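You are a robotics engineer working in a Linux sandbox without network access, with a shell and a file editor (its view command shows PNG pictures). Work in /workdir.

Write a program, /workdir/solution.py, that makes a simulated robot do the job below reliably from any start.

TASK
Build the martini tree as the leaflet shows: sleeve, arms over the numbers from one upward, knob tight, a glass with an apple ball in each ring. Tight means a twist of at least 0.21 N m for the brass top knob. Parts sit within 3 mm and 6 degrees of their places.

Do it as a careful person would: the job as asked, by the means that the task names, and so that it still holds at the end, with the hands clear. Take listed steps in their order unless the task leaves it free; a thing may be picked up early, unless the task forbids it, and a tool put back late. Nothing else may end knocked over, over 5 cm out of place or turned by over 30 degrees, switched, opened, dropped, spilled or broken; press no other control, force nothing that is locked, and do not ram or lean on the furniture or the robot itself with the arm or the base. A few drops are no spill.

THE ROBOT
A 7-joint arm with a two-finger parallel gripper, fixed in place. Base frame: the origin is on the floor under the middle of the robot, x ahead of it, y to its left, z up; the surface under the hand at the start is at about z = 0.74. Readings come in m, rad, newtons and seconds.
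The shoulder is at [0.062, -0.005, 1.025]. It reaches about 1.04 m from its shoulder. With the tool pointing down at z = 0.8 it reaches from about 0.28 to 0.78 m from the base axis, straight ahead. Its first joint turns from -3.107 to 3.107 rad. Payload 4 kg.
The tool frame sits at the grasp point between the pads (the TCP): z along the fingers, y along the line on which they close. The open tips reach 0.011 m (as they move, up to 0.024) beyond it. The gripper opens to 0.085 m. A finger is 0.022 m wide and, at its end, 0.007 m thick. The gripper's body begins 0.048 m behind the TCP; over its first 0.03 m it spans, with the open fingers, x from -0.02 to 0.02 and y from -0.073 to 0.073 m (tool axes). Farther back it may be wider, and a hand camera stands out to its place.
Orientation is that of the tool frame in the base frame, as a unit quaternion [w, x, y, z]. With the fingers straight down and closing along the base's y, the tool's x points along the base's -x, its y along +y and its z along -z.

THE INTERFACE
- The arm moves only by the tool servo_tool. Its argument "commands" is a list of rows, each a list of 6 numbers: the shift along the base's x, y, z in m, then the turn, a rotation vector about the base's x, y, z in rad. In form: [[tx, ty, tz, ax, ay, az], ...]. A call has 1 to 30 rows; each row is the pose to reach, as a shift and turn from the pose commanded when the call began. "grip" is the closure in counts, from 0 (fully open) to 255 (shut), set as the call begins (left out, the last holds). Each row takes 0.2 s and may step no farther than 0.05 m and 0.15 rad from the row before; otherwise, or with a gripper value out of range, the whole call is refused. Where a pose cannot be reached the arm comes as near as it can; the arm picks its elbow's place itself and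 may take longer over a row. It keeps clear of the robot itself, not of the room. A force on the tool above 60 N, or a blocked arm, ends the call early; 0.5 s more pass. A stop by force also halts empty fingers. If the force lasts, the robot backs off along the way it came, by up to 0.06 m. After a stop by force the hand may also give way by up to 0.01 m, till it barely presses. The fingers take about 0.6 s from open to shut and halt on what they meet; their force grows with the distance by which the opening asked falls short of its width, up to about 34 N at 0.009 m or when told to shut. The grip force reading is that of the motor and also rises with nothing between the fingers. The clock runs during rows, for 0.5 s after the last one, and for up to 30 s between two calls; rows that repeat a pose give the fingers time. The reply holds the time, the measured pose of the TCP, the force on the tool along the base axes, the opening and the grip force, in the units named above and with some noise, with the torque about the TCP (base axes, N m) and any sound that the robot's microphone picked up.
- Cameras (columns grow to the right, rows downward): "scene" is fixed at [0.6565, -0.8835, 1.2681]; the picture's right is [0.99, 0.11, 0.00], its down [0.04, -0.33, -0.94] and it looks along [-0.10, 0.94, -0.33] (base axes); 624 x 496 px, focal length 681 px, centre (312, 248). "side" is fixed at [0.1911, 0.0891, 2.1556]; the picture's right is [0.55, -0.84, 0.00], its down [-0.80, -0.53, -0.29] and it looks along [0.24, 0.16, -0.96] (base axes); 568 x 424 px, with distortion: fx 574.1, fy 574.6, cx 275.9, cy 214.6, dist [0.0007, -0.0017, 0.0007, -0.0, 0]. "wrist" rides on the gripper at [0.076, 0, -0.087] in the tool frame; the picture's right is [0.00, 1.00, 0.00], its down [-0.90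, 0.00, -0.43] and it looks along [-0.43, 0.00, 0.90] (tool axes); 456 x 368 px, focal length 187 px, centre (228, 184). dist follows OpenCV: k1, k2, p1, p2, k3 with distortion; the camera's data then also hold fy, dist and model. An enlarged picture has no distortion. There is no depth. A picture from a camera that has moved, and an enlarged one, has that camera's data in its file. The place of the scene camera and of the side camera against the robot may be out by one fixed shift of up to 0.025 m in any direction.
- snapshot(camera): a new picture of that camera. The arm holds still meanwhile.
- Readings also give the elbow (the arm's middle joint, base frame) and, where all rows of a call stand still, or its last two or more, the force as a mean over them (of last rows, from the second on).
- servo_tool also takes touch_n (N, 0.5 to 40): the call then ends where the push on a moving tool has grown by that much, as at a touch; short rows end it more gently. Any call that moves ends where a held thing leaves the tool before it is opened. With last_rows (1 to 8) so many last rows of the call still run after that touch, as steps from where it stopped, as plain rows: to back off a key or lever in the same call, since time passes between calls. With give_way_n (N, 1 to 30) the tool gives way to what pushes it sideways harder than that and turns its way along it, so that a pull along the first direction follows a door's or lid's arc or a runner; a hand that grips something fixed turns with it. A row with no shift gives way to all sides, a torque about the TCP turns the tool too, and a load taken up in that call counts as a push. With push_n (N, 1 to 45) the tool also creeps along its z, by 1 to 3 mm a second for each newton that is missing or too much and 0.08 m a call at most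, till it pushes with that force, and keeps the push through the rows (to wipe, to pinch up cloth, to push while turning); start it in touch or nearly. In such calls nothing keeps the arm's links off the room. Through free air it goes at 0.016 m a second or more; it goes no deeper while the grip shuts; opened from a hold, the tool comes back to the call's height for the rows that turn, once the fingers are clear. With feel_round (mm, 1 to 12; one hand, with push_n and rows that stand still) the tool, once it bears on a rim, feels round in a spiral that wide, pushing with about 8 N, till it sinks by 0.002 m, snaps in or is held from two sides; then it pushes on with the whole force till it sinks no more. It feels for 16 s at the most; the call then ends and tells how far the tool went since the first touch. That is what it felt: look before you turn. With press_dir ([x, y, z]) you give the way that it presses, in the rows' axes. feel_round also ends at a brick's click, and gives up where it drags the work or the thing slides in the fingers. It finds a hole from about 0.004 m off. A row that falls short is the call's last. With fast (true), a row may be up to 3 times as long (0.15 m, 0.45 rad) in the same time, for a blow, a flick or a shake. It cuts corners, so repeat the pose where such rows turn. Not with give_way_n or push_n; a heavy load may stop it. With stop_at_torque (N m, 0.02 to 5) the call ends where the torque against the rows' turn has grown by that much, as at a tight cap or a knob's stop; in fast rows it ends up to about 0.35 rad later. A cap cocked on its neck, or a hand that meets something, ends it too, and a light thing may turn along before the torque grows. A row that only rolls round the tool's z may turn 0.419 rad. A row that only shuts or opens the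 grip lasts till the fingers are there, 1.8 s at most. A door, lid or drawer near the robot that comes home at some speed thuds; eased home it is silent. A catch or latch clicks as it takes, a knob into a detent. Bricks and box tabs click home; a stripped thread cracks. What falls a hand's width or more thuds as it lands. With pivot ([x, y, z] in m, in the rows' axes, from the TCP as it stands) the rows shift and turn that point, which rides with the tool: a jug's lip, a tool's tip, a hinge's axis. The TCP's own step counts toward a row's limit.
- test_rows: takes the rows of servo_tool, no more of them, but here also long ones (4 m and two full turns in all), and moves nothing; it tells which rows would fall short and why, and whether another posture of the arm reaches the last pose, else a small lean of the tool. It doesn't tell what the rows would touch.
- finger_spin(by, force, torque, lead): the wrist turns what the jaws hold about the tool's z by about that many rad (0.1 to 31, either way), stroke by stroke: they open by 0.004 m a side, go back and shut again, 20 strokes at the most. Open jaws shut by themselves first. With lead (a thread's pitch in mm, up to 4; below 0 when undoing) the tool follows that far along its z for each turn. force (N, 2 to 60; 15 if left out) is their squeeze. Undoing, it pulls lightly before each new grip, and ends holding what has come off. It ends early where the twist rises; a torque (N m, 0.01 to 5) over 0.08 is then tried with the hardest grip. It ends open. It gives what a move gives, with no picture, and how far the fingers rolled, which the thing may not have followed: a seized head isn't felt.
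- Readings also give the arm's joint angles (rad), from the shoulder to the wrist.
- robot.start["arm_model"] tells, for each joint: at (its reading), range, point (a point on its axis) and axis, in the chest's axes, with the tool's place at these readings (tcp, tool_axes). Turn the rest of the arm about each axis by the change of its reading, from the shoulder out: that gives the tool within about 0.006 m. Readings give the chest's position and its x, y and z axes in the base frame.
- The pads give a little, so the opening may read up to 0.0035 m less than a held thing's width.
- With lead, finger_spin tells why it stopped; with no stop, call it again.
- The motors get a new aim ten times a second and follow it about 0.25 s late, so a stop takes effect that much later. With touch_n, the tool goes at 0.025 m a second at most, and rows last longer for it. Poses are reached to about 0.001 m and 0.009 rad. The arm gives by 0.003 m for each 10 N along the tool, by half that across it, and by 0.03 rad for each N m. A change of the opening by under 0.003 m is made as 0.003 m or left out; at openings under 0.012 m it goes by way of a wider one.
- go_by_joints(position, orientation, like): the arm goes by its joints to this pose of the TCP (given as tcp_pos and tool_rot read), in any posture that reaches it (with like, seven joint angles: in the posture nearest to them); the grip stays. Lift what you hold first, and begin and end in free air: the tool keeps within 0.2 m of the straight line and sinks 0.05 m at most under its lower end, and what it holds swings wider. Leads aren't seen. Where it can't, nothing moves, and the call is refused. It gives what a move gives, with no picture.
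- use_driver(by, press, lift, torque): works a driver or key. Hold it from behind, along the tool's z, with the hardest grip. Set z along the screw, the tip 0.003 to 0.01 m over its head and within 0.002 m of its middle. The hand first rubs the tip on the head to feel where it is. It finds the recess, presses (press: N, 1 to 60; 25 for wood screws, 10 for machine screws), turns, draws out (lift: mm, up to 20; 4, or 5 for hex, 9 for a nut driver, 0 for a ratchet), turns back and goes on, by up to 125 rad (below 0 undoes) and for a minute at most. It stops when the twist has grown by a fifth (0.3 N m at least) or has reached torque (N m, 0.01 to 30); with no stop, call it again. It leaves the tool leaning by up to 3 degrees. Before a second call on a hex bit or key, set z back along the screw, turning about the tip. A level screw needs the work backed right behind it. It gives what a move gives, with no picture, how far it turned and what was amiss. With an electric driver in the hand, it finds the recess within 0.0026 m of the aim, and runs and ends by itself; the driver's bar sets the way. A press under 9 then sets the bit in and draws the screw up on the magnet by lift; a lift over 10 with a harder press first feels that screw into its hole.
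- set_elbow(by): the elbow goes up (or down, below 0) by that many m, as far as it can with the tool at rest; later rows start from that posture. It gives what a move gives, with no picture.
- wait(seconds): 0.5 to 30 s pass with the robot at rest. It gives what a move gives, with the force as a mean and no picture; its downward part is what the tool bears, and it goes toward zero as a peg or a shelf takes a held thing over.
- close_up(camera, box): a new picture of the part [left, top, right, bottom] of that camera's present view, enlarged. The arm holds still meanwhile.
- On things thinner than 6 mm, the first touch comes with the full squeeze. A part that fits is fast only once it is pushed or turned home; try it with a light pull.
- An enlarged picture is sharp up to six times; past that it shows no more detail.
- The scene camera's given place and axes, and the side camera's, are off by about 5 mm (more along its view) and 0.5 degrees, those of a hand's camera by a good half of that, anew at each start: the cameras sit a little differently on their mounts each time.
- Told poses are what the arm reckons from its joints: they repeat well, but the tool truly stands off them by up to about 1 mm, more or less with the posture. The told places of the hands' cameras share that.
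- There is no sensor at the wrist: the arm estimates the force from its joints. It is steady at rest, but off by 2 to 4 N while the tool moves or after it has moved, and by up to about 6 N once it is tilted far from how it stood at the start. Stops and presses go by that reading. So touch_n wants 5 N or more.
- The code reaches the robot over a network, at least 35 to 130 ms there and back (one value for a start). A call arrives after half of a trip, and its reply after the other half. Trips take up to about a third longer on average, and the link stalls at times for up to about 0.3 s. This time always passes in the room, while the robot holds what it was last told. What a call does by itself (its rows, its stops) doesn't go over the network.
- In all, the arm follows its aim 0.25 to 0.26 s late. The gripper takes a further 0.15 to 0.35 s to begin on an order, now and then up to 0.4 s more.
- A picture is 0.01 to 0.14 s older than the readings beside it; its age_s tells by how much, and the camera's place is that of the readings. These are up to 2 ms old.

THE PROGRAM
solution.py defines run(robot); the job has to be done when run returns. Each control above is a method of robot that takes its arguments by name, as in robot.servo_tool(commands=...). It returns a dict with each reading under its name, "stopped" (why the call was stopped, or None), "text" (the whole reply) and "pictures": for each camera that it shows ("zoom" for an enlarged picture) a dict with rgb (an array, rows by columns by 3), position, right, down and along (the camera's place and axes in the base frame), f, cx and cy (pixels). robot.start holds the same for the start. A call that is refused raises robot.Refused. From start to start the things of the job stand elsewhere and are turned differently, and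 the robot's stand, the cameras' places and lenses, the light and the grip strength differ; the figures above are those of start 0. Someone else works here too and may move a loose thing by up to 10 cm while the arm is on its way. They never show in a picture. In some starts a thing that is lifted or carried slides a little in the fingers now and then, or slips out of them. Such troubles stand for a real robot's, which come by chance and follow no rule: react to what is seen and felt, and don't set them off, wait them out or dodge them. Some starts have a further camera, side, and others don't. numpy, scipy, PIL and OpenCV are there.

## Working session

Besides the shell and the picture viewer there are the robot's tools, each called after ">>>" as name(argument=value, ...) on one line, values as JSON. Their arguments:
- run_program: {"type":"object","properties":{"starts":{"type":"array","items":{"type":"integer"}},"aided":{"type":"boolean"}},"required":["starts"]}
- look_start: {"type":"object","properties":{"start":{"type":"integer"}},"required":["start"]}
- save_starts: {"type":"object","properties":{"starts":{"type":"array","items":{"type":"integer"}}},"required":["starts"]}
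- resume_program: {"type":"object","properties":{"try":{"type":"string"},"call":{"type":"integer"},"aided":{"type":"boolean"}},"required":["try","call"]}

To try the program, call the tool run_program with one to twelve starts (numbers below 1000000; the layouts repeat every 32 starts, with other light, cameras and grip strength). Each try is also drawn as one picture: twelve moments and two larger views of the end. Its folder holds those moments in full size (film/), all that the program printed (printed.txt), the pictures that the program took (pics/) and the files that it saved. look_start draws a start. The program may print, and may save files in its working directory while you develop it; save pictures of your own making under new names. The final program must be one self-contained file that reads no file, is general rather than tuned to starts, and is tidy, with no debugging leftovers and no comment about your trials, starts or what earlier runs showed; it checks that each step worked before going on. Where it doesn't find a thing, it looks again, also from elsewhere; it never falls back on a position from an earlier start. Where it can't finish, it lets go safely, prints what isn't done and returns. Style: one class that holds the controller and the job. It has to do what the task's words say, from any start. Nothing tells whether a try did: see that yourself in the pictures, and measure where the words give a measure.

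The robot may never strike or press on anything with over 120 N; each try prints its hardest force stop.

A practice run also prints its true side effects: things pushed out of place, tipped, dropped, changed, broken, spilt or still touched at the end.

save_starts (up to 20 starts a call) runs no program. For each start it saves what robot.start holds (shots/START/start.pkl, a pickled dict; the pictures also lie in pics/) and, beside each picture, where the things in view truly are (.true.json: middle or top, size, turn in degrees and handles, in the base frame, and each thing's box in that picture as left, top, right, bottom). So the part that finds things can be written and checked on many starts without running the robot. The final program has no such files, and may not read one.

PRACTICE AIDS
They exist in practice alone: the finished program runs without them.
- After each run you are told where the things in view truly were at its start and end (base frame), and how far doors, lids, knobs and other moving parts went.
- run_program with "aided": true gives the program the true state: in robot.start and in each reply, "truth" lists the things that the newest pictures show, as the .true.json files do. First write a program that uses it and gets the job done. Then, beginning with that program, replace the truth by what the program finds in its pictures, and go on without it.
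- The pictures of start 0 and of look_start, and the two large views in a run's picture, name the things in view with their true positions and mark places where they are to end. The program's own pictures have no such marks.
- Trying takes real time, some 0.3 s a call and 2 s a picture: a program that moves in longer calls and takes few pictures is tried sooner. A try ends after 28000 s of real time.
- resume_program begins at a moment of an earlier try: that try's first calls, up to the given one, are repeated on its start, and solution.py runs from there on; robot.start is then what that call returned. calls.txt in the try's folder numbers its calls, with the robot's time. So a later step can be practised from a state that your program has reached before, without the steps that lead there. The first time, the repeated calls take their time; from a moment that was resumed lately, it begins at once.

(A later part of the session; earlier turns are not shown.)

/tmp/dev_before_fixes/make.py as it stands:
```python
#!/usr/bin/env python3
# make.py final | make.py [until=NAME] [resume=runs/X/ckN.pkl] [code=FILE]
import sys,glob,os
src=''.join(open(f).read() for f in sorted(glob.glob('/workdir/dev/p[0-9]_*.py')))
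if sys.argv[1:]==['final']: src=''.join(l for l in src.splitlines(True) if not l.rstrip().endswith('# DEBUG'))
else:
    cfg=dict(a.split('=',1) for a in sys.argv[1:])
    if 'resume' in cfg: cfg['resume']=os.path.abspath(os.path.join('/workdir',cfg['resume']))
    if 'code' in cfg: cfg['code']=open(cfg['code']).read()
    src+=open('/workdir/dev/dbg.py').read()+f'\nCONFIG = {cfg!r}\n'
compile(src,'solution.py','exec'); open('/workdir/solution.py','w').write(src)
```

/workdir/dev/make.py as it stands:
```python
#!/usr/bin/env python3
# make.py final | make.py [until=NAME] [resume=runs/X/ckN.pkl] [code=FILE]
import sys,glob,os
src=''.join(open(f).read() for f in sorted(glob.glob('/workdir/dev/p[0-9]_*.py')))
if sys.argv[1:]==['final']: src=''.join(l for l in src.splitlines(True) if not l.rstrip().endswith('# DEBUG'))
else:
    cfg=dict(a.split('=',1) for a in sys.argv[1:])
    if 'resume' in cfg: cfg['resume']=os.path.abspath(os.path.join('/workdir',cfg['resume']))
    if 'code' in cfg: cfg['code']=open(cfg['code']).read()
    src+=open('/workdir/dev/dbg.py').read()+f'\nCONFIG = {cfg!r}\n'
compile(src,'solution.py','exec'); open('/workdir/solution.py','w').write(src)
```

```bash
cd /workdir; export OMP_NUM_THREADS=1; python dev/make.py; head -c 300 solution.py; grep -n "^CONFIG" solution.py; cat dev/sum.py; df -h /workdir | tail -1; du -sh runs
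```

```text
"""Builds the martini tree: sleeve, five arms, knob, five glasses and five apple balls.

Everything is found with the hand camera by fitting the parts' outlines to its pictures.  Grips and
routes are planned against what was seen, and every step is looked at before the next one begins.
Lengths are i1859:CONFIG = {}
#!/usr/bin/env python3
# sum.py RUNPREFIX : mishaps, stops and the end of each log
import sys,glob,re
for d in sorted(glob.glob(f'/workdir/runs/{sys.argv[1]}*')):
    L=open(d+'/log.txt').read().splitlines(); step=''; out=[]
    for l in L:
        if 'CHECKPOINT' in l: step=' '.join(l.split('STEP')[1].split()[:2]); ck=l.split()[3]
        if 'MISHAP' in l: out.append(f"{l.split()[0]}({step},{ck}) {l.split('MISHAP')[1][:70]}")
        elif 'STOP' in l and 'twist at the wrist' not in l and not (step.startswith('knob') and 'as much as was asked' in l): out.append(f"{l.split()[0]}({step}) stop:{l.split('STOP')[1][17:50]}")
        elif 'REFUSED' in l: out.append(f"{l.split()[0]} refused")
        elif 'STOCK' in l: out.append('stock'+l.split()[3])
        elif 'MEND' in l: out.append(' '.join(l.split()[2:]))
        elif 'to park' in l: out.append(f"park {l.split()[3]}")
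        elif 'Error' in l: out.append(l[:150])
    print(d.split('/')[-1],'|',open(d+'/printed.txt').read().strip().splitlines()[-2:] if glob.glob(d+'/printed.txt') else L[-1][:60]); print('    '+'; '.join(out)[:int(sys.argv[2]) if len(sys.argv)>2 else 900])
/dev/vda        252G  4.0G   78G   5% /
2.4G	runs
```

>>> run_program(starts=[4,2,21,16,30,7,8,10], aided=true)

```text
start 4: the program ran to its end; ended at 3506 s after 2542 calls; force stops 0; side effects: none; picture: runs/029_start4/film.png
truly, at the start (base frame, m): martini tree base middle [0.495, -0.014, 0.858], turned 132.0 degrees; long brass sleeve middle [0.443, 0.156, 0.783], turned 135.0 degrees; brass tree arm middle [0.297, 0.23, 0.762], turned -119.0 degrees; tasting glass middle [0.668, -0.334, 0.782], turned -169.0 degrees; apple ball middle [0.323, -0.169, 0.751], turned -21.0 degrees; brass tree arm middle [0.393, 0.263, 0.762], turned 90.0 degrees; tasting glass middle [0.502, -0.158, 0.763], turned 177.0 degrees; apple ball middle [0.328, -0.366, 0.759], turned -149.0 degrees; brass tree arm middle [0.455, 0.263, 0.762], turned 90.0 degrees; tasting glass middle [0.4, -0.24, 0.79], turned -90.0 degrees; apple ball middle [0.273, -0.302, 0.751], turned -82.0 degrees; brass tree arm middle [0.517, 0.263, 0.762], turned 90.0 degrees; tasting glass middle [0.57, -0.33, 0.79], turned -90.0 degrees; apple ball middle [0.377, -0.305, 0.759], turned -90.0 degrees; brass tree arm middle [0.629, 0.284, 0.76], turned 123.0 degrees; tasting glass middle [0.485, -0.33, 0.79], turned -90.0 degrees
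truly, at the end (base frame, m): martini tree base middle [0.495, -0.014, 0.858], turned 131.0 degrees; long brass sleeve middle [0.495, -0.015, 0.789], turned 114.0 degrees; brass tree arm middle [0.448, -0.019, 0.894], turned -174.0 degrees; tasting glass middle [0.477, -0.097, 0.885], turned 48.0 degrees; apple ball middle [0.411, -0.023, 0.88], turned 167.0 degrees; brass tree arm middle [0.536, -0.038, 0.95], turned -31.0 degrees; tasting glass middle [0.568, -0.057, 0.913], turned -158.0 degrees; apple ball middle [0.559, 0.042, 0.824], turned -80.0 degrees; brass tree arm middle [0.485, -0.061, 0.922], turned -103.0 degrees; tasting glass middle [0.461, 0.063, 0.829], turned -55.0 degrees; apple ball middle [0.461, 0.063, 0.852], turned -32.0 degrees; brass tree arm middle [0.53, 0.017, 0.838], turned 41.0 degrees; tasting glass middle [0.411, -0.023, 0.857], turned -78.0 degrees; apple ball middle [0.477, -0.097, 0.908], turned -176.0 degrees; brass tree arm middle [0.476, 0.029, 0.866], turned 113.0 degrees; tasting glass middle [0.559, 0.042, 0.801], turned -48.0 degrees
Trying again: the ring is not where it was.
Trying again: the glass does not go in.
Trying again: the ring is not where it was.
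Trying again: the ring is not where it was.
Trying again: the ring is not where it was.
Trying again: the ring is not where it was.
Trying again: the ring is not where it was.
Trying again: the ring is not where it was.
Trying again: the ring is not where it was.
Trying again: the ring is not where it was.
Trying again: the ring is not where it was.
Trying again: the ring is not where it was.
Trying again: the glass does not go in.
Trying again: the ring is not where it was.
Trying again: the ring is not where it was.
Trying again: the ring is not where it was.
Trying again: the glass does not go in.
Trying again: the ring is not where it was.
Trying again: the ring is not where it was.
Trying again: the ring is not where it was.
Trying again: the glass is not where it was.
Trying again: found no ball that can be gripped.
Trying again: the glass is not where it was.
Trying again: the glass is not where it was.
Trying again: the glass is not where it was.
Trying again: the glass is not where it was.
The martini tree is built.
real 3030 cpu 320 calls 2541

start 2: the program ran to its end; ended at 2196 s after 1641 calls; force stops 0; side effects: none; picture: runs/029_start2/film.png
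truly, at the start (base frame, m): martini tree base middle [0.487, 0.268, 0.858], turned 48.0 degrees; long brass sleeve middle [0.465, 0.462, 0.783], turned 161.0 degrees; brass tree arm middle [0.105, 0.399, 0.762], turned 155.0 degrees; tasting glass middle [0.838, 0.214, 0.782], turned 42.0 degrees; apple ball middle [0.641, -0.009, 0.759], turned 167.0 degrees; brass tree arm middle [0.234, 0.393, 0.762], turned 135.0 degrees; tasting glass middle [0.649, 0.089, 0.79], turned -45.0 degrees; apple ball middle [0.545, -0.029, 0.759], turned 45.0 degrees; brass tree arm middle [0.277, 0.437, 0.762], turned 135.0 degrees; tasting glass middle [0.589, 0.029, 0.79], turned -45.0 degrees; apple ball middle [0.659, -0.089, 0.759], turned 119.0 degrees; brass tree arm middle [0.321, 0.481, 0.762], turned 135.0 degrees; tasting glass middle [0.891, 0.048, 0.763], turned 60.0 degrees; apple ball middle [0.592, -0.043, 0.759], turned 122.0 degrees; brass tree arm middle [0.399, 0.624, 0.754], turned 118.0 degrees; tasting glass middle [0.635, 0.201, 0.763], turned 49.0 degrees
truly, at the end (base frame, m): martini tree base middle [0.487, 0.268, 0.858], turned 48.0 degrees; long brass sleeve middle [0.487, 0.268, 0.789], turned 174.0 degrees; brass tree arm middle [0.522, 0.236, 0.838], turned -42.0 degrees; tasting glass middle [0.402, 0.276, 0.885], turned -71.0 degrees; apple ball middle [0.56, 0.31, 0.851], turned -125.0 degrees; brass tree arm middle [0.476, 0.314, 0.894], turned 102.0 degrees; tasting glass middle [0.56, 0.31, 0.828], turned -15.0 degrees; apple ball middle [0.402, 0.276, 0.908], turned 137.0 degrees; brass tree arm middle [0.439, 0.273, 0.922], turned 174.0 degrees; tasting glass middle [0.549, 0.211, 0.801], turned -16.0 degrees; apple ball middle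 [0.452, 0.191, 0.936], turned 128.0 degrees; brass tree arm middle [0.467, 0.225, 0.95], turned -114.0 degrees; tasting glass middle [0.452, 0.19, 0.913], turned -120.0 degrees; apple ball middle [0.549, 0.211, 0.824], turned 78.0 degrees; brass tree arm middle [0.527, 0.292, 0.866], turned 30.0 degrees; tasting glass middle [0.468, 0.351, 0.857], turned -75.0 degrees
Trying again: the knob has slid in the fingers.
Trying again: the knob is not where it was let go.
Trying again: the glass does not go in.
Trying again: the glass does not go in.
Trying again: the ring is not where it was.
Trying again: the glass does not go in.
Trying again: the glass does not go in.
Trying again: the glass does not go in.
Trying again: the glass does not go in.
Trying again: the glass does not go in.
Trying again: found no free route.
Trying again: found no free route.
Trying again: found no free route.
Trying again: found no free route.
Trying again: found no free route.
Trying again: the glass is not where it was.
Trying again: found no ball that can be gripped.
The martini tree is built.
real 1959 cpu 189 calls 1638

start 21: the program ran to its end; ended at 1165 s after 757 calls; force stops 0; side effects: none; picture: runs/029_start21/film.png
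truly, at the start (base frame, m): martini tree base middle [0.516, -0.051, 0.858], turned -175.0 degrees; long brass sleeve middle [0.549, 0.093, 0.783], turned -173.0 degrees; brass tree arm middle [0.29, 0.149, 0.76], turned -83.0 degrees; tasting glass middle [0.568, -0.315, 0.79], turned -83.0 degrees; apple ball middle [0.325, -0.335, 0.759], turned -83.0 degrees; brass tree arm middle [0.39, 0.2, 0.762], turned 92.0 degrees; tasting glass middle [0.483, -0.325, 0.79], turned -83.0 degrees; apple ball middle [0.28, -0.419, 0.751], turned 16.0 degrees; brass tree arm middle [0.452, 0.203, 0.762], turned 92.0 degrees; tasting glass middle [0.399, -0.336, 0.79], turned -83.0 degrees; apple ball middle [0.384, -0.403, 0.759], turned 39.0 degrees; brass tree arm middle [0.514, 0.206, 0.762], turned 92.0 degrees; tasting glass middle [0.642, -0.4, 0.782], turned 156.0 degrees; apple ball middle [0.429, -0.402, 0.759], turned 45.0 degrees; brass tree arm middle [0.625, 0.229, 0.76], turned 136.0 degrees; tasting glass middle [0.494, -0.415, 0.79], turned -83.0 degrees
truly, at the end (base frame, m): martini tree base middle [0.516, -0.051, 0.858], turned -175.0 degrees; long brass sleeve middle [0.517, -0.051, 0.789], turned 167.0 degrees; brass tree arm middle [0.47, -0.041, 0.866], turned 167.0 degrees; tasting glass middle [0.573, -0.115, 0.884], turned -33.0 degrees; apple ball middle [0.51, 0.033, 0.824], turned 52.0 degrees; brass tree arm middle [0.548, -0.087, 0.922], turned -49.0 degrees; tasting glass middle [0.434, -0.032, 0.829], turned -81.0 degrees; apple ball middle [0.434, -0.032, 0.852], turned 69.0 degrees; brass tree arm middle [0.492, -0.092, 0.894], turned -121.0 degrees; tasting glass middle [0.51, 0.034, 0.801], turned 57.0 degrees; apple ball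 middle [0.473, -0.124, 0.88], turned -115.0 degrees; brass tree arm middle [0.513, -0.004, 0.838], turned 95.0 degrees; tasting glass middle [0.594, -0.018, 0.912], turned -172.0 degrees; apple ball middle [0.594, -0.018, 0.935], turned -105.0 degrees; brass tree arm middle [0.56, -0.033, 0.95], turned 23.0 degrees; tasting glass middle [0.473, -0.124, 0.857], turned -56.0 degrees
Trying again: found no ball that can be gripped.
The martini tree is built.
real 1043 cpu 86 calls 755

start 16: the program ran to its end; ended at 2976 s after 2081 calls; force stops 0; side effects: none; picture: runs/029_start16/film.png
truly, at the start (base frame, m): martini tree base middle [0.488, -0.044, 0.858], turned -132.0 degrees; long brass sleeve middle [0.592, 0.097, 0.783], turned 149.0 degrees; brass tree arm middle [0.305, 0.156, 0.762], turned 90.0 degrees; tasting glass middle [0.577, -0.336, 0.79], turned -7.0 degrees; apple ball middle [0.308, -0.249, 0.751], turned 64.0 degrees; brass tree arm middle [0.393, 0.213, 0.762], turned 90.0 degrees; tasting glass middle [0.499, -0.29, 0.79], turned -91.0 degrees; apple ball middle [0.395, -0.419, 0.759], turned 148.0 degrees; brass tree arm middle [0.455, 0.213, 0.762], turned 90.0 degrees; tasting glass middle [0.414, -0.288, 0.79], turned -91.0 degrees; apple ball middle [0.429, -0.345, 0.759], turned 136.0 degrees; brass tree arm middle [0.517, 0.213, 0.762], turned 90.0 degrees; tasting glass middle [0.679, -0.419, 0.782], turned -157.0 degrees; apple ball middle [0.3, -0.409, 0.751], turned -14.0 degrees; brass tree arm middle [0.649, 0.226, 0.759], turned 1.0 degrees; tasting glass middle [0.497, -0.38, 0.79], turned -91.0 degrees
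truly, at the end (base frame, m): martini tree base middle [0.488, -0.044, 0.858], turned -132.0 degrees; long brass sleeve middle [0.488, -0.044, 0.789], turned -78.0 degrees; brass tree arm middle [0.257, 0.114, 0.76], turned 109.0 degrees; tasting glass middle [0.577, -0.336, 0.79], turned -7.0 degrees; apple ball middle [0.308, -0.249, 0.751], turned 64.0 degrees; brass tree arm middle [0.535, -0.048, 0.921], turned -6.0 degrees; tasting glass middle [0.499, -0.29, 0.79], turned -91.0 degrees; apple ball middle [0.395, -0.419, 0.759], turned 148.0 degrees; brass tree arm middle [0.499, -0.09, 0.894], turned -77.0 degrees; tasting glass middle [0.414, -0.288, 0.79], turned -91.0 degrees; apple ball middle [0.429, -0.345, 0.759], turned 136.0 degrees; brass tree arm middle [0.447, -0.068, 0.866], turned -150.0 degrees; tasting glass middle [0.679, -0.419, 0.782], turned -157.0 degrees; apple ball middle [0.3, -0.409, 0.751], turned -14.0 degrees; brass tree arm middle [0.453, -0.012, 0.838], turned 138.0 degrees; tasting glass middle [0.497, -0.38, 0.79], turned -91.0 degrees
Trying again: the held thing left the tool.
Trying again: the held thing left the tool.
Trying again: the held thing left the tool.
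Trying again: found no arm that can be gripped.
Trying again: found no arm that can be gripped.
Trying again: found no arm that can be gripped.
Trying again: found no arm that can be gripped.
Trying again: found no arm that can be gripped.
Trying again: found no arm that can be gripped.
Trying again: found no arm that can be gripped.
Trying again: found no arm that can be gripped.
Trying again: found no arm that can be gripped.
Trying again: found no arm that can be gripped.
Trying again: found no arm that can be gripped.
Trying again: found no arm that can be gripped.
Trying again: found no arm that can be gripped.
Trying again: found no arm that can be gripped.
Trying again: found no arm that can be gripped.
Trying again: found no arm that can be gripped.
Trying again: found no arm that can be gripped.
Trying again: found no arm that can be gripped.
Trying again: found no arm that can be gripped.
Trying again: found no arm that can be gripped.
Not done: arm 5, knob 1, glass 1, glass 2, glass 3, glass 4, glass 5, ball 1, ball 2, ball 3, ball 4, ball 5.
real 2756 cpu 958 calls 2078

start 30: the program ran to its end; ended at 1931 s after 1466 calls; force stops 0; side effects: none; picture: runs/029_start30/film.png
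truly, at the start (base frame, m): martini tree base middle [0.546, -0.182, 0.858], turned -88.0 degrees; long brass sleeve middle [0.589, -0.057, 0.783], turned 36.0 degrees; brass tree arm middle [0.289, 0.038, 0.76], turned 89.0 degrees; tasting glass middle [0.67, -0.592, 0.782], turned -85.0 degrees; apple ball middle [0.312, -0.429, 0.759], turned -92.0 degrees; brass tree arm middle [0.393, 0.063, 0.762], turned 90.0 degrees; tasting glass middle [0.47, -0.443, 0.79], turned -92.0 degrees; apple ball middle [0.31, -0.484, 0.759], turned -92.0 degrees; brass tree arm middle [0.455, 0.063, 0.762], turned 90.0 degrees; tasting glass middle [0.593, -0.352, 0.763], turned -12.0 degrees; apple ball middle [0.353, -0.542, 0.759], turned -176.0 degrees; brass tree arm middle [0.517, 0.063, 0.762], turned 90.0 degrees; tasting glass middle [0.559, -0.603, 0.782], turned 80.0 degrees; apple ball middle [0.295, -0.557, 0.759], turned 30.0 degrees; brass tree arm middle [0.596, 0.056, 0.762], turned -100.0 degrees; tasting glass middle [0.467, -0.533, 0.79], turned -92.0 degrees
truly, at the end (base frame, m): martini tree base middle [0.546, -0.182, 0.858], turned -88.0 degrees; long brass sleeve middle [0.546, -0.182, 0.789], turned 38.0 degrees; brass tree arm middle [0.499, -0.183, 0.838], turned -178.0 degrees; tasting glass middle [0.613, -0.13, 0.884], turned -127.0 degrees; apple ball middle [0.523, -0.264, 0.852], turned -48.0 degrees; brass tree arm middle [0.584, -0.153, 0.922], turned 38.0 degrees; tasting glass middle [0.461, -0.184, 0.801], turned -172.0 degrees; apple ball middle [0.518, -0.102, 0.936], turned -162.0 degrees; brass tree arm middle [0.53, -0.137, 0.95], turned 109.0 degrees; tasting glass middle [0.517, -0.102, 0.913], turned 135.0 degrees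; apple ball middle [0.613, -0.13, 0.907], turned 166.0 degrees; brass tree arm middle [0.533, -0.228, 0.866], turned -106.0 degrees; tasting glass middle [0.617, -0.228, 0.857], turned -126.0 degrees; apple ball middle [0.461, -0.184, 0.824], turned 124.0 degrees; brass tree arm middle [0.585, -0.208, 0.894], turned -34.0 degrees; tasting glass middle [0.523, -0.264, 0.829], turned -72.0 degrees
Trying again: the knob is not where it was.
Trying again: the glass does not go in.
Trying again: the glass does not go in.
The martini tree is built.
real 1719 cpu 138 calls 1465

start 7: the program ran to its end; ended at 3159 s after 2815 calls; force stops 0; side effects: none; picture: runs/029_start7/film.png
truly, at the start (base frame, m): martini tree base middle [0.481, 0.255, 0.858], turned -147.0 degrees; long brass sleeve middle [0.268, 0.26, 0.783], turned -122.0 degrees; brass tree arm middle [0.192, 0.344, 0.762], turned 137.0 degrees; tasting glass middle [0.702, 0.169, 0.79], turned -46.0 degrees; apple ball middle [0.525, 0.033, 0.759], turned -22.0 degrees; brass tree arm middle [0.235, 0.389, 0.762], turned 137.0 degrees; tasting glass middle [0.641, 0.109, 0.79], turned -46.0 degrees; apple ball middle [0.571, -0.062, 0.759], turned -172.0 degrees; brass tree arm middle [0.277, 0.434, 0.762], turned 137.0 degrees; tasting glass middle [0.58, 0.05, 0.79], turned -46.0 degrees; apple ball middle [0.499, -0.001, 0.759], turned -69.0 degrees; brass tree arm middle [0.32, 0.479, 0.762], turned 137.0 degrees; tasting glass middle [0.877, 0.137, 0.782], turned 15.0 degrees; apple ball middle [0.53, -0.031, 0.759], turned -67.0 degrees; brass tree arm middle [0.387, 0.561, 0.762], turned -4.0 degrees; tasting glass middle [0.77, -0.031, 0.763], turned 39.0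 degrees
truly, at the end (base frame, m): martini tree base middle [0.481, 0.255, 0.858], turned -147.0 degrees; long brass sleeve middle [0.481, 0.255, 0.789], turned -165.0 degrees; brass tree arm middle [0.51, 0.292, 0.949], turned 51.0 degrees; tasting glass middle [0.702, 0.169, 0.79], turned -46.0 degrees; apple ball middle [0.525, 0.033, 0.759], turned -22.0 degrees; brass tree arm middle [0.525, 0.238, 0.922], turned -21.0 degrees; tasting glass middle [0.641, 0.109, 0.79], turned -46.0 degrees; apple ball middle [0.571, -0.062, 0.759], turned -172.0 degrees; brass tree arm middle [0.455, 0.295, 0.838], turned 123.0 degrees; tasting glass middle [0.58, 0.05, 0.79], turned -46.0 degrees; apple ball middle [0.499, -0.001, 0.759], turned -69.0 degrees; brass tree arm middle [0.478, 0.208, 0.894], turned -93.0 degrees; tasting glass middle [0.877, 0.137, 0.782], turned 15.0 degrees; apple ball middle [0.53, -0.031, 0.759], turned -67.0 degrees; brass tree arm middle [0.435, 0.242, 0.866], turned -165.0 degrees; tasting glass middle [0.77, -0.031, 0.763], turned 39.0 degrees
Trying again: stopped in row 8: the held thing left the tool.
Trying again: found no knob that can be gripped.
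Trying again: found no knob that can be gripped.
Trying again: found no knob that can be gripped.
Trying again: found no knob that can be gripped.
Trying again: found no knob that can be gripped.
Trying again: found no knob that can be gripped.
Trying again: found no knob that can be gripped.
Trying again: the knob is not where it was.
Trying again: found no knob that can be gripped.
Trying again: the knob is not where it was.
Trying again: found no knob that can be gripped.
Trying again: found no knob that can be gripped.
Trying again: found no knob that can be gripped.
Trying again: found no knob that can be gripped.
Trying again: found no knob that can be gripped.
Trying again: found no knob that can be gripped.
Trying again: the knob is not where it was.
Trying again: found no knob that can be gripped.
Trying again: the knob is not where it was.
Not done: knob 1, glass 1, glass 2, glass 3, glass 4, glass 5, ball 1, ball 2, ball 3, ball 4, ball 5.
real 2682 cpu 565 calls 2813

start 8: the program ran to its end; ended at 1117 s after 675 calls; force stops 0; side effects: none; picture: runs/029_start8/film.png
truly, at the start (base frame, m): martini tree base middle [0.493, 0.303, 0.858], turned 12.0 degrees; long brass sleeve middle [0.384, 0.464, 0.783], turned -47.0 degrees; brass tree arm middle [0.179, 0.414, 0.762], turned 133.0 degrees; tasting glass middle [0.844, 0.277, 0.782], turned 2.0 degrees; apple ball middle [0.509, 0.068, 0.759], turned -47.0 degrees; brass tree arm middle [0.224, 0.456, 0.762], turned 133.0 degrees; tasting glass middle [0.663, 0.226, 0.79], turned 179.0 degrees; apple ball middle [0.564, 0.022, 0.759], turned -46.0 degrees; brass tree arm middle [0.27, 0.498, 0.762], turned 133.0 degrees; tasting glass middle [0.586, 0.105,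 0.79], turned -46.0 degrees; apple ball middle [0.602, -0.017, 0.759], turned -46.0 degrees; brass tree arm middle [0.315, 0.54, 0.762], turned 133.0 degrees; tasting glass middle [0.771, 0.158, 0.79], turned -46.0 degrees; apple ball middle [0.627, 0.017, 0.759], turned -154.0 degrees; brass tree arm middle [0.448, 0.708, 0.754], turned 33.0 degrees; tasting glass middle [0.709, 0.099, 0.79], turned -46.0 degrees
truly, at the end (base frame, m): martini tree base middle [0.397, 0.29, 0.858], turned 11.0 degrees; long brass sleeve middle [0.397, 0.29, 0.789], turned -81.0 degrees; brass tree arm middle [0.356, 0.267, 0.95], turned -151.0 degrees; tasting glass middle [0.322, 0.25, 0.913], turned 150.0 degrees; apple ball middle [0.323, 0.25, 0.936], turned -2.0 degrees; brass tree arm middle [0.417, 0.333, 0.894], turned 65.0 degrees; tasting glass middle [0.336, 0.348, 0.885], turned -139.0 degrees; apple ball middle [0.336, 0.348, 0.908], turned 160.0 degrees; brass tree arm middle [0.363, 0.323, 0.922], turned 137.0 degrees; tasting glass middle [0.433, 0.367, 0.857], turned -22.0 degrees; apple ball middle [0.481, 0.28, 0.851], turned 159.0 degrees; brass tree arm middle [0.406, 0.244, 0.838], turned -79.0 degrees; tasting glass middle [0.481, 0.28, 0.828], turned -82.0 degrees; apple ball middle [0.433, 0.367, 0.88], turned -119.0 degrees; brass tree arm middle [0.444, 0.284, 0.866], turned -7.0 degrees; tasting glass middle [0.413, 0.207, 0.801], turned -23.0 degrees
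Trying again: the base has been moved.
The martini tree is built.
real 1027 cpu 84 calls 674

start 10: the program ran to its end; ended at 1236 s after 843 calls; force stops 0; side effects: none; picture: runs/029_start10/film.png
truly, at the start (base frame, m): martini tree base middle [0.533, 0.361, 0.858], turned 33.0 degrees; long brass sleeve middle [0.372, 0.513, 0.783], turned 73.0 degrees; brass tree arm middle [0.132, 0.463, 0.762], turned 131.0 degrees; tasting glass middle [0.705, 0.235, 0.79], turned -54.0 degrees; apple ball middle [0.642, -0.007, 0.751], turned 84.0 degrees; brass tree arm middle [0.179, 0.503, 0.762], turned 131.0 degrees; tasting glass middle [0.636, 0.185, 0.79], turned -54.0 degrees; apple ball middle [0.516, 0.048, 0.759], turned 48.0 degrees; brass tree arm middle [0.226, 0.543, 0.762], turned 131.0 degrees; tasting glass middle [0.567, 0.135, 0.79], turned -54.0 degrees; apple ball middle [0.625, 0.1, 0.759], turned -36.0 degrees; brass tree arm middle [0.273, 0.584, 0.762], turned 131.0 degrees; tasting glass middle [0.793, 0.279, 0.782], turned -22.0 degrees; apple ball middle [0.651, 0.065, 0.759], turned 97.0 degrees; brass tree arm middle [0.32, 0.624, 0.762], turned 131.0 degrees; tasting glass middle [0.689, 0.113, 0.79], turned -54.0 degrees
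truly, at the end (base frame, m): martini tree base middle [0.533, 0.361, 0.858], turned 32.0 degrees; long brass sleeve middle [0.533, 0.362, 0.789], turned -58.0 degrees; brass tree arm middle [0.579, 0.373, 0.866], turned 15.0 degrees; tasting glass middle [0.454, 0.392, 0.884], turned -37.0 degrees; apple ball middle [0.615, 0.383, 0.852], turned 113.0 degrees; brass tree arm middle [0.536, 0.409, 0.894], turned 86.0 degrees; tasting glass middle [0.615, 0.383, 0.829], turned -51.0 degrees; apple ball middle [0.539, 0.446, 0.88], turned 90.0 degrees; brass tree arm middle [0.503, 0.325, 0.95], turned -130.0 degrees; tasting glass middle [0.539, 0.446, 0.857], turned 24.0 degrees; apple ball middle [0.479, 0.296, 0.935], turned 46.0 degrees; brass tree arm middle [0.489, 0.379, 0.922], turned 158.0 degrees; tasting glass middle [0.479, 0.296, 0.912], turned 66.0 degrees; apple ball middle [0.454, 0.392, 0.907], turned -21.0 degrees; brass tree arm middle [0.559, 0.321, 0.838], turned -58.0 degrees; tasting glass middle [0.579, 0.29, 0.801], turned -37.0 degrees
Trying again: a ball near the ball is not where it was.
Trying again: found no ball that can be gripped.
The martini tree is built.
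real 1151 cpu 98 calls 841
```

```bash
cd /workdir; export OMP_NUM_THREADS=1; python dev/sum.py 029 1500
```

```text
029_start10 | ['The martini tree is built.', 'real 1151 cpu 98 calls 841']
    stock17; 108 refused; park knob; 518(glass 4) stop:: the force on the tool changed b; 521(glass 4) stop:: the force on the tool changed b; 544(ball 0,ck539)  a ball near the ball is not where it was; stock5; 727(ball 4,ck727)  found no ball that can be gripped; stock1
029_start16 | ['Not done: arm 5, knob 1, glass 1, glass 2, glass 3, glass 4, glass 5, ball 1, ball 2, ball 3, ball 4, ball 5.', 'real 2756 cpu 958 calls 2078']
    stock17; 102(sleeve 0) stop:eft the tool; the commanded pose ; 102(sleeve 0,ck99)  the held thing left the tool; the commanded pose is now the measured ; stock17; park sleeve; 252(arm 0) stop:eft the tool; the commanded pose ; 252(arm 0,ck251)  the held thing left the tool; the commanded pose is now the measured ; stock16; 347 refused; 381(arm 1) stop:eft the tool; the commanded pose ; 381(arm 1,ck380)  the held thing left the tool; the commanded pose is now the measured ; stock15; 474 refused; 557(arm 4,ck557)  found no arm that can be gripped; stock12; 634(arm 4,ck634)  found no arm that can be gripped; stock12; 710(arm 4,ck710)  found no arm that can be gripped; stock12; 786(arm 4,ck786)  found no arm that can be gripped; stock12; 862(arm 4,ck862)  found no arm that can be gripped; stock12; 938(arm 4,ck938)  found no arm that can be gripped; stock12; 1014(arm 4,ck1014)  found no arm that can be gripped; stock12; 1090(arm 4,ck1090)  found no arm that can be gripped; stock12; 1166(arm 4,ck1166)  found no arm that can be gripped; stock12; 1242(arm 4,ck1242)  found no arm that can be gripped; stock12; 1318(arm 4,ck1318)  found no arm that can be gripped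; stock12; 1394(arm 4,ck1394)  found no arm that can be gripped; stock12; 1470(arm 4,ck1470)  found no arm that can be gripped; stock12; 1546(arm 4,ck1546)  found no arm that can be gripped; stock12; 1622(arm 4,ck1622)  found no arm that can be gripped; stock12; 1698(arm 4,ck1698)  found no arm that can be gripped; stock12; 1774
029_start2 | ['The martini tree is built.', 'real 1959 cpu 189 calls 1638']
    stock17; park glass; 160 refused; 299(arm 4) stop:: the force on the tool changed b; 300(arm 4) stop:: the force on the tool changed b; 302(arm 4) stop:: the force on the tool changed b; 305(arm 4) stop:: the force on the tool changed b; 340(knob 0,ck328)  the knob has slid in the fingers; 351(knob 0,ck342)  the knob is not where it was let go; stock11; 499(glass 0) stop:: the force on the tool changed b; 565(glass 2) stop:: the force on the tool changed b; 568(glass 2) stop:: the force on the tool changed b; 571(glass 2) stop:: the force on the tool changed b; 574(glass 2) stop:: the force on the tool changed b; 577(glass 2) stop:: the force on the tool changed b; 580(glass 2) stop:: the force on the tool changed b; 583(glass 2) stop:: the force on the tool changed b; 586(glass 2) stop:: the force on the tool changed b; 586(glass 2,ck556)  the glass does not go in; 596(glass 2) stop:: the force on the tool changed b; 599(glass 2) stop:: the force on the tool changed b; 602(glass 2) stop:: the force on the tool changed b; 605(glass 2) stop:: the force on the tool changed b; 608(glass 2) stop:: the force on the tool changed b; 611(glass 2) stop:: the force on the tool changed b; 614(glass 2) stop:: the force on the tool changed b; 617(glass 2) stop:: the force on the tool changed b; 617(glass 2,ck588)  the glass does not go in; 624(glass 2,ck619)  the ring is not where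 it was; 728(glass 3) stop:: the force on the tool changed b; 731(glass 3) stop:: the force on the tool change
029_start21 | ['The martini tree is built.', 'real 1043 cpu 86 calls 755']
    stock17; 195 refused; 592(ball 3,ck592)  found no ball that can be gripped; stock2
029_start30 | ['The martini tree is built.', 'real 1719 cpu 138 calls 1465']
    stock17; 296(knob 0,ck282)  the knob is not where it was; stock11; 446(glass 0) stop:: the force on the tool changed b; 508(glass 2) stop:: the force on the tool changed b; 511(glass 2) stop:: the force on the tool changed b; 514(glass 2) stop:: the force on the tool changed b; 517(glass 2) stop:: the force on the tool changed b; 520(glass 2) stop:: the force on the tool changed b; 523(glass 2) stop:: the force on the tool changed b; 526(glass 2) stop:: the force on the tool changed b; 529(glass 2) stop:: the force on the tool changed b; 529(glass 2,ck499)  the glass does not go in; 539(glass 2) stop:: the force on the tool changed b; 542(glass 2) stop:: the force on the tool changed b; 545(glass 2) stop:: the force on the tool changed b; 548(glass 2) stop:: the force on the tool changed b; 551(glass 2) stop:: the force on the tool changed b; 554(glass 2) stop:: the force on the tool changed b; 557(glass 2) stop:: the force on the tool changed b; 560(glass 2) stop:: the force on the tool changed b; 560(glass 2,ck531)  the glass does not go in; 570(glass 2) stop:: the force on the tool changed b; 573(glass 2) stop:: the force on the tool changed b; 576(glass 2) stop:: the force on the tool changed b; park glass; 804(ball 3) stop:: the force on the tool changed b; 1183(ball 4) stop:: the force on the tool changed b; 1249(ball 4) stop:: the force on the tool changed b; 1337(ball 4) stop:: the force on the tool changed b; 1403(ball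 4) stop:: the force on the tool changed b
029_start4 | ['The martini tree is built.', 'real 3030 cpu 320 calls 2541']
    stock17; park glass; park knob; park knob; park knob; park knob; park knob; park knob; 508(glass 0,ck500)  the ring is not where it was; 600(glass 1) stop:: the force on the tool changed b; 603(glass 1) stop:: the force on the tool changed b; 606(glass 1) stop:: the force on the tool changed b; 609(glass 1) stop:: the force on the tool changed b; 612(glass 1) stop:: the force on the tool changed b; 615(glass 1) stop:: the force on the tool changed b; 618(glass 1) stop:: the force on the tool changed b; 621(glass 1) stop:: the force on the tool changed b; 621(glass 1,ck590)  the glass does not go in; 659(glass 2,ck652)  the ring is not where it was; 719(glass 2,ck711)  the ring is not where it was; 779(glass 2,ck771)  the ring is not where it was; 891(glass 3,ck885)  the ring is not where it was; 950(glass 3,ck943)  the ring is not where it was; 1009(glass 3,ck1002)  the ring is not where it was; 1090(glass 3,ck1084)  the ring is not where it was; 1149(glass 3,ck1142)  the ring is not where it was; 1238(glass 4,ck1232)  the ring is not where it was; 1295(glass 4,ck1289)  the ring is not where it was; 1355(glass 4) stop:: the force on the tool changed b; 1358(glass 4) stop:: the force on the tool changed b; 1361(glass 4) stop:: the force on the tool changed b; 1364(glass 4) stop:: the force on the tool changed b; 1367(glass 4) stop:: the force on the tool changed b; 1370(glass 4) stop:: the force on the tool changed b; 1373(glass 4) stop:: the force on the tool changed b; 1376(
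029_start7 | ['Not done: knob 1, glass 1, glass 2, glass 3, glass 4, glass 5, ball 1, ball 2, ball 3, ball 4, ball 5.', 'real 2682 cpu 565 calls 2813']
    stock17; 170 refused; 213(arm 2) stop:: the force on the tool changed b; 216(arm 2) stop:: the force on the tool changed b; 219(arm 2) stop:: the force on the tool changed b; 222(arm 2) stop:: the force on the tool changed b; 311(knob 0) stop:: the held thing left the tool; t; 311(knob 0,ck296)  stopped in row 8: the held thing left the tool; the commanded pose is; stock10; stock11; 452(knob 0,ck452)  found no knob that can be gripped; stock11; 528(knob 0,ck528)  found no knob that can be gripped; stock10; stock11; 667(knob 0,ck667)  found no knob that can be gripped; stock11; 743(knob 0,ck743)  found no knob that can be gripped; stock10; stock10; 882(knob 0,ck882)  found no knob that can be gripped; stock10; stock11; 1021(knob 0,ck1021)  found no knob that can be gripped; stock10; stock10; 1160(knob 0,ck1160)  found no knob that can be gripped; stock10; stock11; park knob; 1306(knob 0,ck1299)  the knob is not where it was; stock10; stock11; 1446(knob 0,ck1446)  found no knob that can be gripped; stock10; stock11; park knob; 1593(knob 0,ck1586)  the knob is not where it was; stock11; 1670(knob 0,ck1670)  found no knob that can be gripped; stock10; stock11; 1809(knob 0,ck1809)  found no knob that can be gripped; stock11; 1885(knob 0,ck1885)  found no knob that can be gripped; stock10; stock10; 2025(knob 0,ck2025)  found no knob that can be gripped; stock10; stock11; 2164(knob 0,ck2164)  found no knob that can be gripped; stock10; stock11; 2303(knob 0,ck2303)  found no knob tha
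029_start8 | ['The martini tree is built.', 'real 1027 cpu 84 calls 674']
    stock17; 97(sleeve 0,ck94)  the base has been moved; 508(glass 4) stop:: the force on the tool changed b
```

```bash
cd /workdir; sed -n '/^ 48[0-9] /,/^ 62[3-9] /p' runs/029_start4/log.txt | cut -c1-200 | grep -v "TEXT" | awk '$1<=512 || $1>=583' | head -120; cat dev/see.py
```

```text
 480  882.6   go_by_joints [-0.56, 0.33, -0.62, 1.28, 0.13, 1.55, 2.59] off 0.04 -> p[ 500.5  -41.9 1119. ] F[ 0.  -0.2  0.2] T[-9. -2.  1.] w41.7/0
 483  889.8 WATCH here 0.93 best 0.93 [0 0] 
 484  889.8   go_by_joints [-0.37, 0.2, -0.0, 1.44, -0.23, 1.52, -0.17] off 0.01 -> p[ 452.8  -78.9 1111.6] F[-0.9 -1.4  0.9] T[25. -4. 13.] w41.7/0
 486  899.9 SEE 100 base 0.81  d[ 0.1 -0.2  0.5] r[-0.  -0.   3.9] at[492.5 -15.1 740.2] tilt 0.1
 486  899.9 SEE 101 arm 0.40 NOT THERE d[0. 0. 0.] r[0. 0. 0.] at[492.7 -14.  822.4] tilt 0.7
 486  899.9 SEE 102 arm 0.76  d[-0.1 -1.3  1.1] r[ 0.1  0.1 -3.4] at[492.1 -15.4 850.3] tilt 0.2
 486  899.9 SEE 103 arm 0.73  d[ 0.3 -0.5  0.9] r[-0.   0.2 -3.5] at[492.9 -15.2 878.4] tilt 0.2
 486  899.9 SEE 104 arm 0.78  d[ 0.6 -0.3  1.1] r[-0.1  0.  -4.2] at[493.3 -15.  907. ] tilt 0.1
 486  899.9 SEE 105 arm 0.71  d[-0.5  0.3 -0.6] r[ 0.1  0.1 -3.6] at[492.6 -14.8 935.7] tilt 0.1
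 486  899.9 SEE 106 glass 0.17 NOT THERE d[0. 0. 0.] r[0. 0. 0.] at[552.6  46.2 756.4] tilt 0.1
 486  899.9 CHECKPOINT ck486 STEP glass 0  real 938 cpu 175
 486  899.9 PICK glass at [ 482.8 -330.2  798.8] cost 0.2 lean -0 
 487  899.9 WATCH here 0.93 best 0.93 [0 0] 
 488  899.9   go_by_joints [-0.66, 0.64, -0.0, 1.35, 0.0, 1.16, -0.22] off 0.02 -> p[ 485.1 -330.9  924.9] F[ 1.8 -0.4  1. ] T[12. 33. 19.] w41.7/0
 490  904.7   servo_tool [0. 0. 0. 0. 0. 0.] {'grip': 51} -> p[ 484.8 -331.3  925.4] F[ 1.1 -1.6  0.6] T[22. 16. 11.] w68.4/0
 491  906.0 SEE 107 glass 0.73  d[ 0.  -0.2 -1.5] r[-1.3  0.6  0.2] at[ 567.  -329.8  747.1] tilt 0.7
 491  906.0 SEE 108 ball 0.56  d[-0.8  0.5 -2. ] r[-0. -0.  0.] at[ 404.2 -351.9  757.2] tilt 0.3
 491  906.0 SEE 109 ball 0.55  d[-0.9  0.6 -0.7] r[-0. -0. -0.] at[ 374.  -304.8  757.6] tilt 0.4
 492  906.0 WATCH here 0.93 best 0.93 [0 0] 
 493  906.0 SEE 110 glass 0.76  d[-0.2  0.5 -1.7] r[-0.1 -0.2  0.1] at[ 482.5 -329.6  747. ] tilt 0.1
 494  906.0   servo_tool [ -0.4   0.6 -56.7  -0.   -5.2  -2.9] {'touch_n': 8} -> p[ 484.5 -330.5  868.6] F[ 0.6 -2.5  2.1] T[53. 21.  9.] w68.4/0
 495  909.6 WATCH here 0.93 best 0.93 [0 0] 
 496  909.6 SEE 111 glass 0.63  d[-0.4 -0.3  0.3] r[-0. -0.  0.] at[ 482.2 -330.   747.4] tilt 0.0
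 497  909.6   servo_tool [ -0.4  -0.3 -24.6  -0.1   0.3   0.5] {'touch_n': 8} -> p[ 484.4 -330.3  843.6] F[ 0.2 -2.3  1.7] T[42. -8. -4.] w68.4/0
 498  911.6   servo_tool [0. 0. 0. 0. 0. 0.] {'grip': 110} -> p[ 484.5 -330.2  844.8] F[-0.9 -1.3  3.2] T[28. -7.  3.] w55.2/18
 499  912.8   servo_tool [ 0.2  0.4 79.7 -0.7 -1.6 -1.1] {} -> p[ 484.3 -330.5  924.4] F[-1.4  0.5 -0.8] T[-10. -12.   3.] w55.2/18
 500  915.0 SEE 112 glass(held) 0.58  d[ 0.  -0.1  0. ] r[-0.1 -0.2 -0. ] at[ 482.2 -330.5  827. ] tilt 0.2
 500  915.0 CHECKPOINT ck500 STEP glass 0 held glass real 950 cpu 176
 501  915.0   go_by_joints [-0.67, 0.56, -0.0, 1.1, -0.0, 1.48, -0.22] off 0.04 -> p[ 483.  -331.2 1044.1] F[-1.  -1.4 -0.3] T[27.  5.  5.] w55.2/18
 502  917.1   go_by_joints [-0.28, 0.5, 0.0, 1.06, 0.0, 1.58, -0.19] off 0.00 -> p[ 555.5 -144.2 1088.6] F[-1.1 -2.6  0.1] T[ 26. -19.  -1.] w55.2/18
 503  919.0   go_by_joints [0.1, 0.45, -0.0, 1.2, 0.0, 1.5, -0.16] off 0.01 -> p[ 552.3   48.  1072.3] F[-1.  -1.6 -0.4] T[ 36. -35.  -9.] w55.2/18
 504  920.9 WATCH here 0.92 best 0.92 [0 0] 
 505  920.9   go_by_joints [0.1, 0.52, 0.0, 1.47, 0.0, 1.15, -0.16] off 0.01 -> p[554.1  48.4 951.3] F[ 0.6 -1.1 -0.4] T[ 10.  26. -12.] w55.2/18
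 507  923.9 SEE 113 glass(held) 0.58  d[-0.8  0.9  0.1] r[-0.1  0.2  0.6] at[551.5  47.9 854.4] tilt 0.3
 508  923.9 SEE 114 arm 0.36 NOT THERE d[0. 0. 0.] r[0. 0. 0.] at[492.7 -14.  822.4] tilt 0.7
 508  923.9 MISHAP the ring is not where it was
 510  925.3   servo_tool [0.1 0.  0.  0.  0.  0. ] {'touch_n': 20} -> p[554.2  48.4 951.7] F[ 0.8 -1.1 -0.3] T[ 11.  27. -12.] w55.2/18
 510  926.3 CHECKPOINT ck510 STEP glass 0 held glass real 959 cpu 176
 511  926.3   servo_tool [ -0.1   0.  168.1   0.    0.    0. ] {'touch_n': 10} -> p[ 554.4   48.2 1119.8] F[ 0.8 -1.3 -0.3] T[ 12.  17. -19.] w55.2/18
 512  933.8   go_by_joints [-0.7, 0.31, -1.54, 1.42, 0.39, 1.51, -0.26] off 0.13 -> p[ 436.8  165.6 1162.9] F[-0.5 -2.7  0.8] T[37.  9. 11.] w55.2/18
 583 1024.0 SEE 123 glass 0.79  d[-0.6 -0.1 -1.2] r[-0.8  0.  -0.1] at[ 398.4 -240.   747.5] tilt 0.5
 584 1024.0   servo_tool [  0.4   1.2 -56.1 -11.8   0.2   0.3] {'touch_n': 8} -> p[ 398.9 -240.9  869. ] F[-0.4 -0.5  2.3] T[9. 2. 2.] w67.5/0
 585 1027.4 WATCH here 0.95 best 0.95 [-1  0] hidden
 586 1027.4 SEE 124 glass 0.74  d[-0.2  0.   0.3] r[-0.2  0.1 -0.3] at[ 398.1 -240.1  747.9] tilt 0.5
 587 1027.4   servo_tool [  0.1   0.3 -24.6  -4.9   1.8   0.1] {'touch_n': 8} -> p[ 398.9 -240.8  845. ] F[ 0.6 -0.5  0.7] T[ 7.  8. 10.] w67.5/0
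 588 1029.5   servo_tool [0. 0. 0. 0. 0. 0.] {'grip': 110} -> p[ 399.2 -240.6  845.4] F[ 0.9 -1.6  0.6] T[19.  9. 10.] w54.9/17
 589 1030.7   servo_tool [-0.2 -0.1 80.3  4.8 -0.4 -0.2] {} -> p[ 399.1 -240.4  925.4] F[ 0.3 -1.3 -1.2] T[ 19.  13. -15.] w54.9/17
 590 1032.8 SEE 125 glass(held) 0.57  d[-0.6 -0.6  0.3] r[ 0.5 -0.1  3.4] at[ 397.9 -239.4  828.1] tilt 1.0
 590 1032.8 CHECKPOINT ck590 STEP glass 1 held glass real 1045 cpu 181
 591 1032.8   go_by_joints [-0.63, 0.24, -0.0, 1.33, -0.01, 1.57, -0.24] off 0.07 -> p[ 398.  -241.7 1126.1] F[-0.6  0.2 -1. ] T[ -3. -12.  -2.] w54.9/18
 592 1035.8   go_by_joints [0.17, 0.24, -0.0, 1.15, 0.01, 1.75, -0.41] off 0.05 -> p[ 463.4   66.1 1180.3] F[ 0.3 -2.3 -0.7] T[50. 12.  9.] w54.9/18
 593 1038.6 WATCH here 0.96 best 0.96 [0 0] 
 594 1038.6   go_by_joints [0.17, 0.3, 0.0, 1.72, 0.01, 1.12, -0.41] off 0.01 -> p[465.9  65.9 979.5] F[ 0.4 -1.   0.2] T[32.  8. 12.] w54.9/17
 596 1042.3 SEE 126 glass(held) 0.69  d[-0.7  1.2  0.1] r[-0.   0.1 -0.4] at[463.7  65.  882.8] tilt 0.1
 597 1042.3 SEE 127 arm 0.40 NOT THERE d[0. 0. 0.] r[0. 0. 0.] at[492.2 -15.9 850.2] tilt 0.1
 598 1042.3   servo_tool [  0.3  -1.  -20.8   2.4  -0.1   8.2] {'touch_n': 6} -> p[466.3  65.  959.2] F[-0.2 -0.1  0.2] T[-2.  3.  8.] w54.9/17
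 599 1044.3 SEE 128 glass(held) 0.66  d[ 0.8 -0.4  0.5] r[-0.1 -0.7  0.1] at[465.   63.9 862.6] tilt 0.6
 600 1044.3   servo_tool [ -0.2   0.3 -19.5   1.9  12.3  -1.9] {'touch_n': 5} -> p[466.6  64.9 957. ] F[ 0.  -0.3  0.8] T[-8. 17.  0.] w54.9/17 STOP stopped in row 3: the force on the tool changed by 
 601 1045.8   servo_tool [-1.   0.2  1.7  1.4 11.  -3.7] {'touch_n': 6} -> p[465.7  64.9 958.3] F[0.4 0.1 1.1] T[-7. 18.  1.] w54.9/18
 602 1046.8 SEE 129 glass(held) 0.65  d[-1.1  0.1 -0.8] r[0.  0.8 0.8] at[461.1  64.2 860.9] tilt 1.1
 603 1046.8   servo_tool [  0.4  -0.  -18.1  -0.3 -16.1 -15.3] {'touch_n': 5} -> p[465.9  64.7 957. ] F[ 0.2 -1.5  0.8] T[12. 21.  0.] w54.9/17 STOP stopped in row 3: the force on the tool changed by 
 604 1048.1   servo_tool [  1.5  -0.4   2.5  -2.4 -17.3 -13.8] {'touch_n': 6} -> p[467.   64.8 959. ] F[-1.  -1.3 -0.4] T[ 20. -10.  -2.] w54.9/17
 605 1049.1 SEE 130 glass(held) 0.66  d[0.  0.3 0.3] r[-0.1 -0.3 -0.7] at[464.6  64.6 861.9] tilt 0.3
 606 1049.1   servo_tool [  0.3  -0.5 -19.2   0.4   5.   13.7] {'touch_n': 5} -> p[467.4  64.7 956.8] F[-0.6 -1.5 -0.3] T[23.  3. -1.] w54.9/17 STOP stopped in row 3: the force on the tool changed by 
 607 1050.5   servo_tool [-0.6  1.1  2.4 -1.1  5.6 14.7] {'touch_n': 6} -> p[466.4  65.8 958.8] F[ 0.7 -2.  -1.5] T[22. 26. -1.] w54.9/18
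 608 1051.5 SEE 131 glass(held) 0.66  d[ 0.2 -0.1 -0.2] r[0.1 0.2 0.5] at[463.9  65.6 861.4] tilt 0.2
 609 1051.5   servo_tool [ -0.2   0.2 -18.7  -2.3  -2.1  -8.1] {'touch_n': 5} -> p[466.5  65.7 956.9] F[ 1.  -1.2  0. ] T[14. 41. -3.] w54.9/17 STOP stopped in row 3: the force on the tool changed by 
 610 1052.9   servo_tool [-0.8 -1.9  2.5 -1.2  0.2 -7.7] {'touch_n': 6} -> p[464.9  64.  959.1] F[ 0.8 -0.7 -0.8] T[ 8. 28.  6.] w54.9/17
 611 1053.9 SEE 132 glass(held) 0.64  d[0.2 0.3 0.2] r[ 0.  -0.1 -0.1] at[462.6  63.9 861.9] tilt 0.1
 612 1053.9   servo_tool [  0.1  -0.4 -19.1  -0.6   1.1   2. ] {'touch_n': 5} -> p[465.1  64.  957. ] F[-0.1 -1.4  0.6] T[19.  6. -4.] w54.9/17 STOP stopped in row 3: the force on the tool changed by 
 613 1055.2   servo_tool [ 2.9  0.8  2.2 -1.5  1.2  3.7] {'touch_n': 6} -> p[468.7  65.2 958.8] F[-0.4 -1.1  0.1] T[ 6.  8. -5.] w54.9/17
 614 1056.2 SEE 133 glass(held) 0.66  d[-0.4 -0.2 -0.1] r[-0.1  0.3 -0.2] at[465.4  64.4 861.5] tilt 0.5
 615 1056.2   servo_tool [ -0.1   0.1 -18.8   1.9  -6.4   1.5] {'touch_n': 5} -> p[468.2  65.2 956.6] F[ 0.8 -1.2  0.7] T[ 15.  39. -12.] w54.9/17 STOP stopped in row 3: the force on the tool changed 
 616 1057.5   servo_tool [-3.1  0.5  2.7  3.5 -7.3  0.3] {'touch_n': 6} -> p[465.3  65.4 958.8] F[ 1.1 -1.6 -1.2] T[ 32.  34. -10.] w54.9/17
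 617 1058.5 SEE 134 glass(held) 0.69  d[0.8 0.3 0.3] r[ 0.1 -0.8 -0.9] at[464.   65.7 861.8] tilt 0.8
 618 1058.5   servo_tool [ -0.2  -0.1 -19.1  -2.9  13.4  15.5] {'touch_n': 5} -> p[465.6  65.7 956.7] F[ 1.2 -1.4  0.2] T[30. 42. -7.] w54.9/17 STOP stopped in row 4: the force on the tool changed by 
 619 1060.0   servo_tool [ 1.3 -2.9  2.3 -3.4 13.5 11.7] {'touch_n': 6} -> p[466.1  62.7 958.5] F[ 0.1 -0.5  0.4] T[ 1. 22. -1.] w54.9/17
 620 1060.9 SEE 135 glass(held) 0.72  d[-0.6  0.1  0.4] r[-0.1  0.5  0.4] at[462.3  62.4 861.9] tilt 0.7
 621 1060.9   servo_tool [  0.5  -0.2 -19.2   2.   -9.1  -7.3] {'touch_n': 5} -> p[466.6  62.8 956.6] F[-1.  -0.6  1.1] T[ 7. 11. -6.] w54.9/17 STOP stopped in row 3: the force on the tool changed by 
 621 1062.3 MISHAP the glass does not go in
 623 1063.4   servo_tool [ -0.4   2.9  23.4   0.8 -10.3 -18. ] {'touch_n': 20} -> p[466.4  65.7 980. ] F[ 0.4 -1.7 -0.7] T[38.  2. -9.] w54.9/17
#!/usr/bin/env python3
# see.py RUN n n n ... : montage of measure overlays (red: fitted)
exec(open('/workdir/dev/lib.py').read())
import pickle
def seen(run,n):
    d=pickle.load(open(glob.glob(f'/workdir/runs/{run}*/'+(f'see{int(n):03d}' if str(n).isdigit() else n)+'.pkl')[0],'rb')); d['image']=cv2.imdecode(d['image'],1).astype(np.float32); v=Record(**d); v.edges,v.noise=edge_field(v.image); v.planes=None
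    v.others=[Record(kind=k,pose=p) for k,p in getattr(v,'others',[])]; return v
def overlay(v,frame=None,scale=1.0,kind=None,label=''):
    im=cv2.resize(bgr(v),None,fx=scale,fy=scale,interpolation=cv2.INTER_CUBIC); frame=v.after if frame is None else frame
    e=visible_outline(v,kind or v.kind,frame,v.others)
    for u in project(v,carry(frame,e[:,:3])): cv2.circle(im,(int(((u[0]+.5)*scale-.5)*8),int(((u[1]+.5)*scale-.5)*8)),8,(0,0,255),-1,cv2.LINE_AA,3)
    cv2.putText(im,label,(4,16),0,0.5,(255,0,0),1); return im
if __name__=='__main__':
    run=sys.argv[1]; ns=[]
    for a in sys.argv[2:]: ns+=list(range(int(a.split('-')[0]),int(a.split('-')[-1])+1))
    cols=4 if len(ns)>6 else 3 if len(ns)>2 else 2; sc={4:1.0,3:1.35,2:2.0}[cols]
    mont([overlay(v,scale=sc,label=f'{n} {v.kind} {v.score:.2f}') for n in ns for v in [seen(run,n)]],cols)
```

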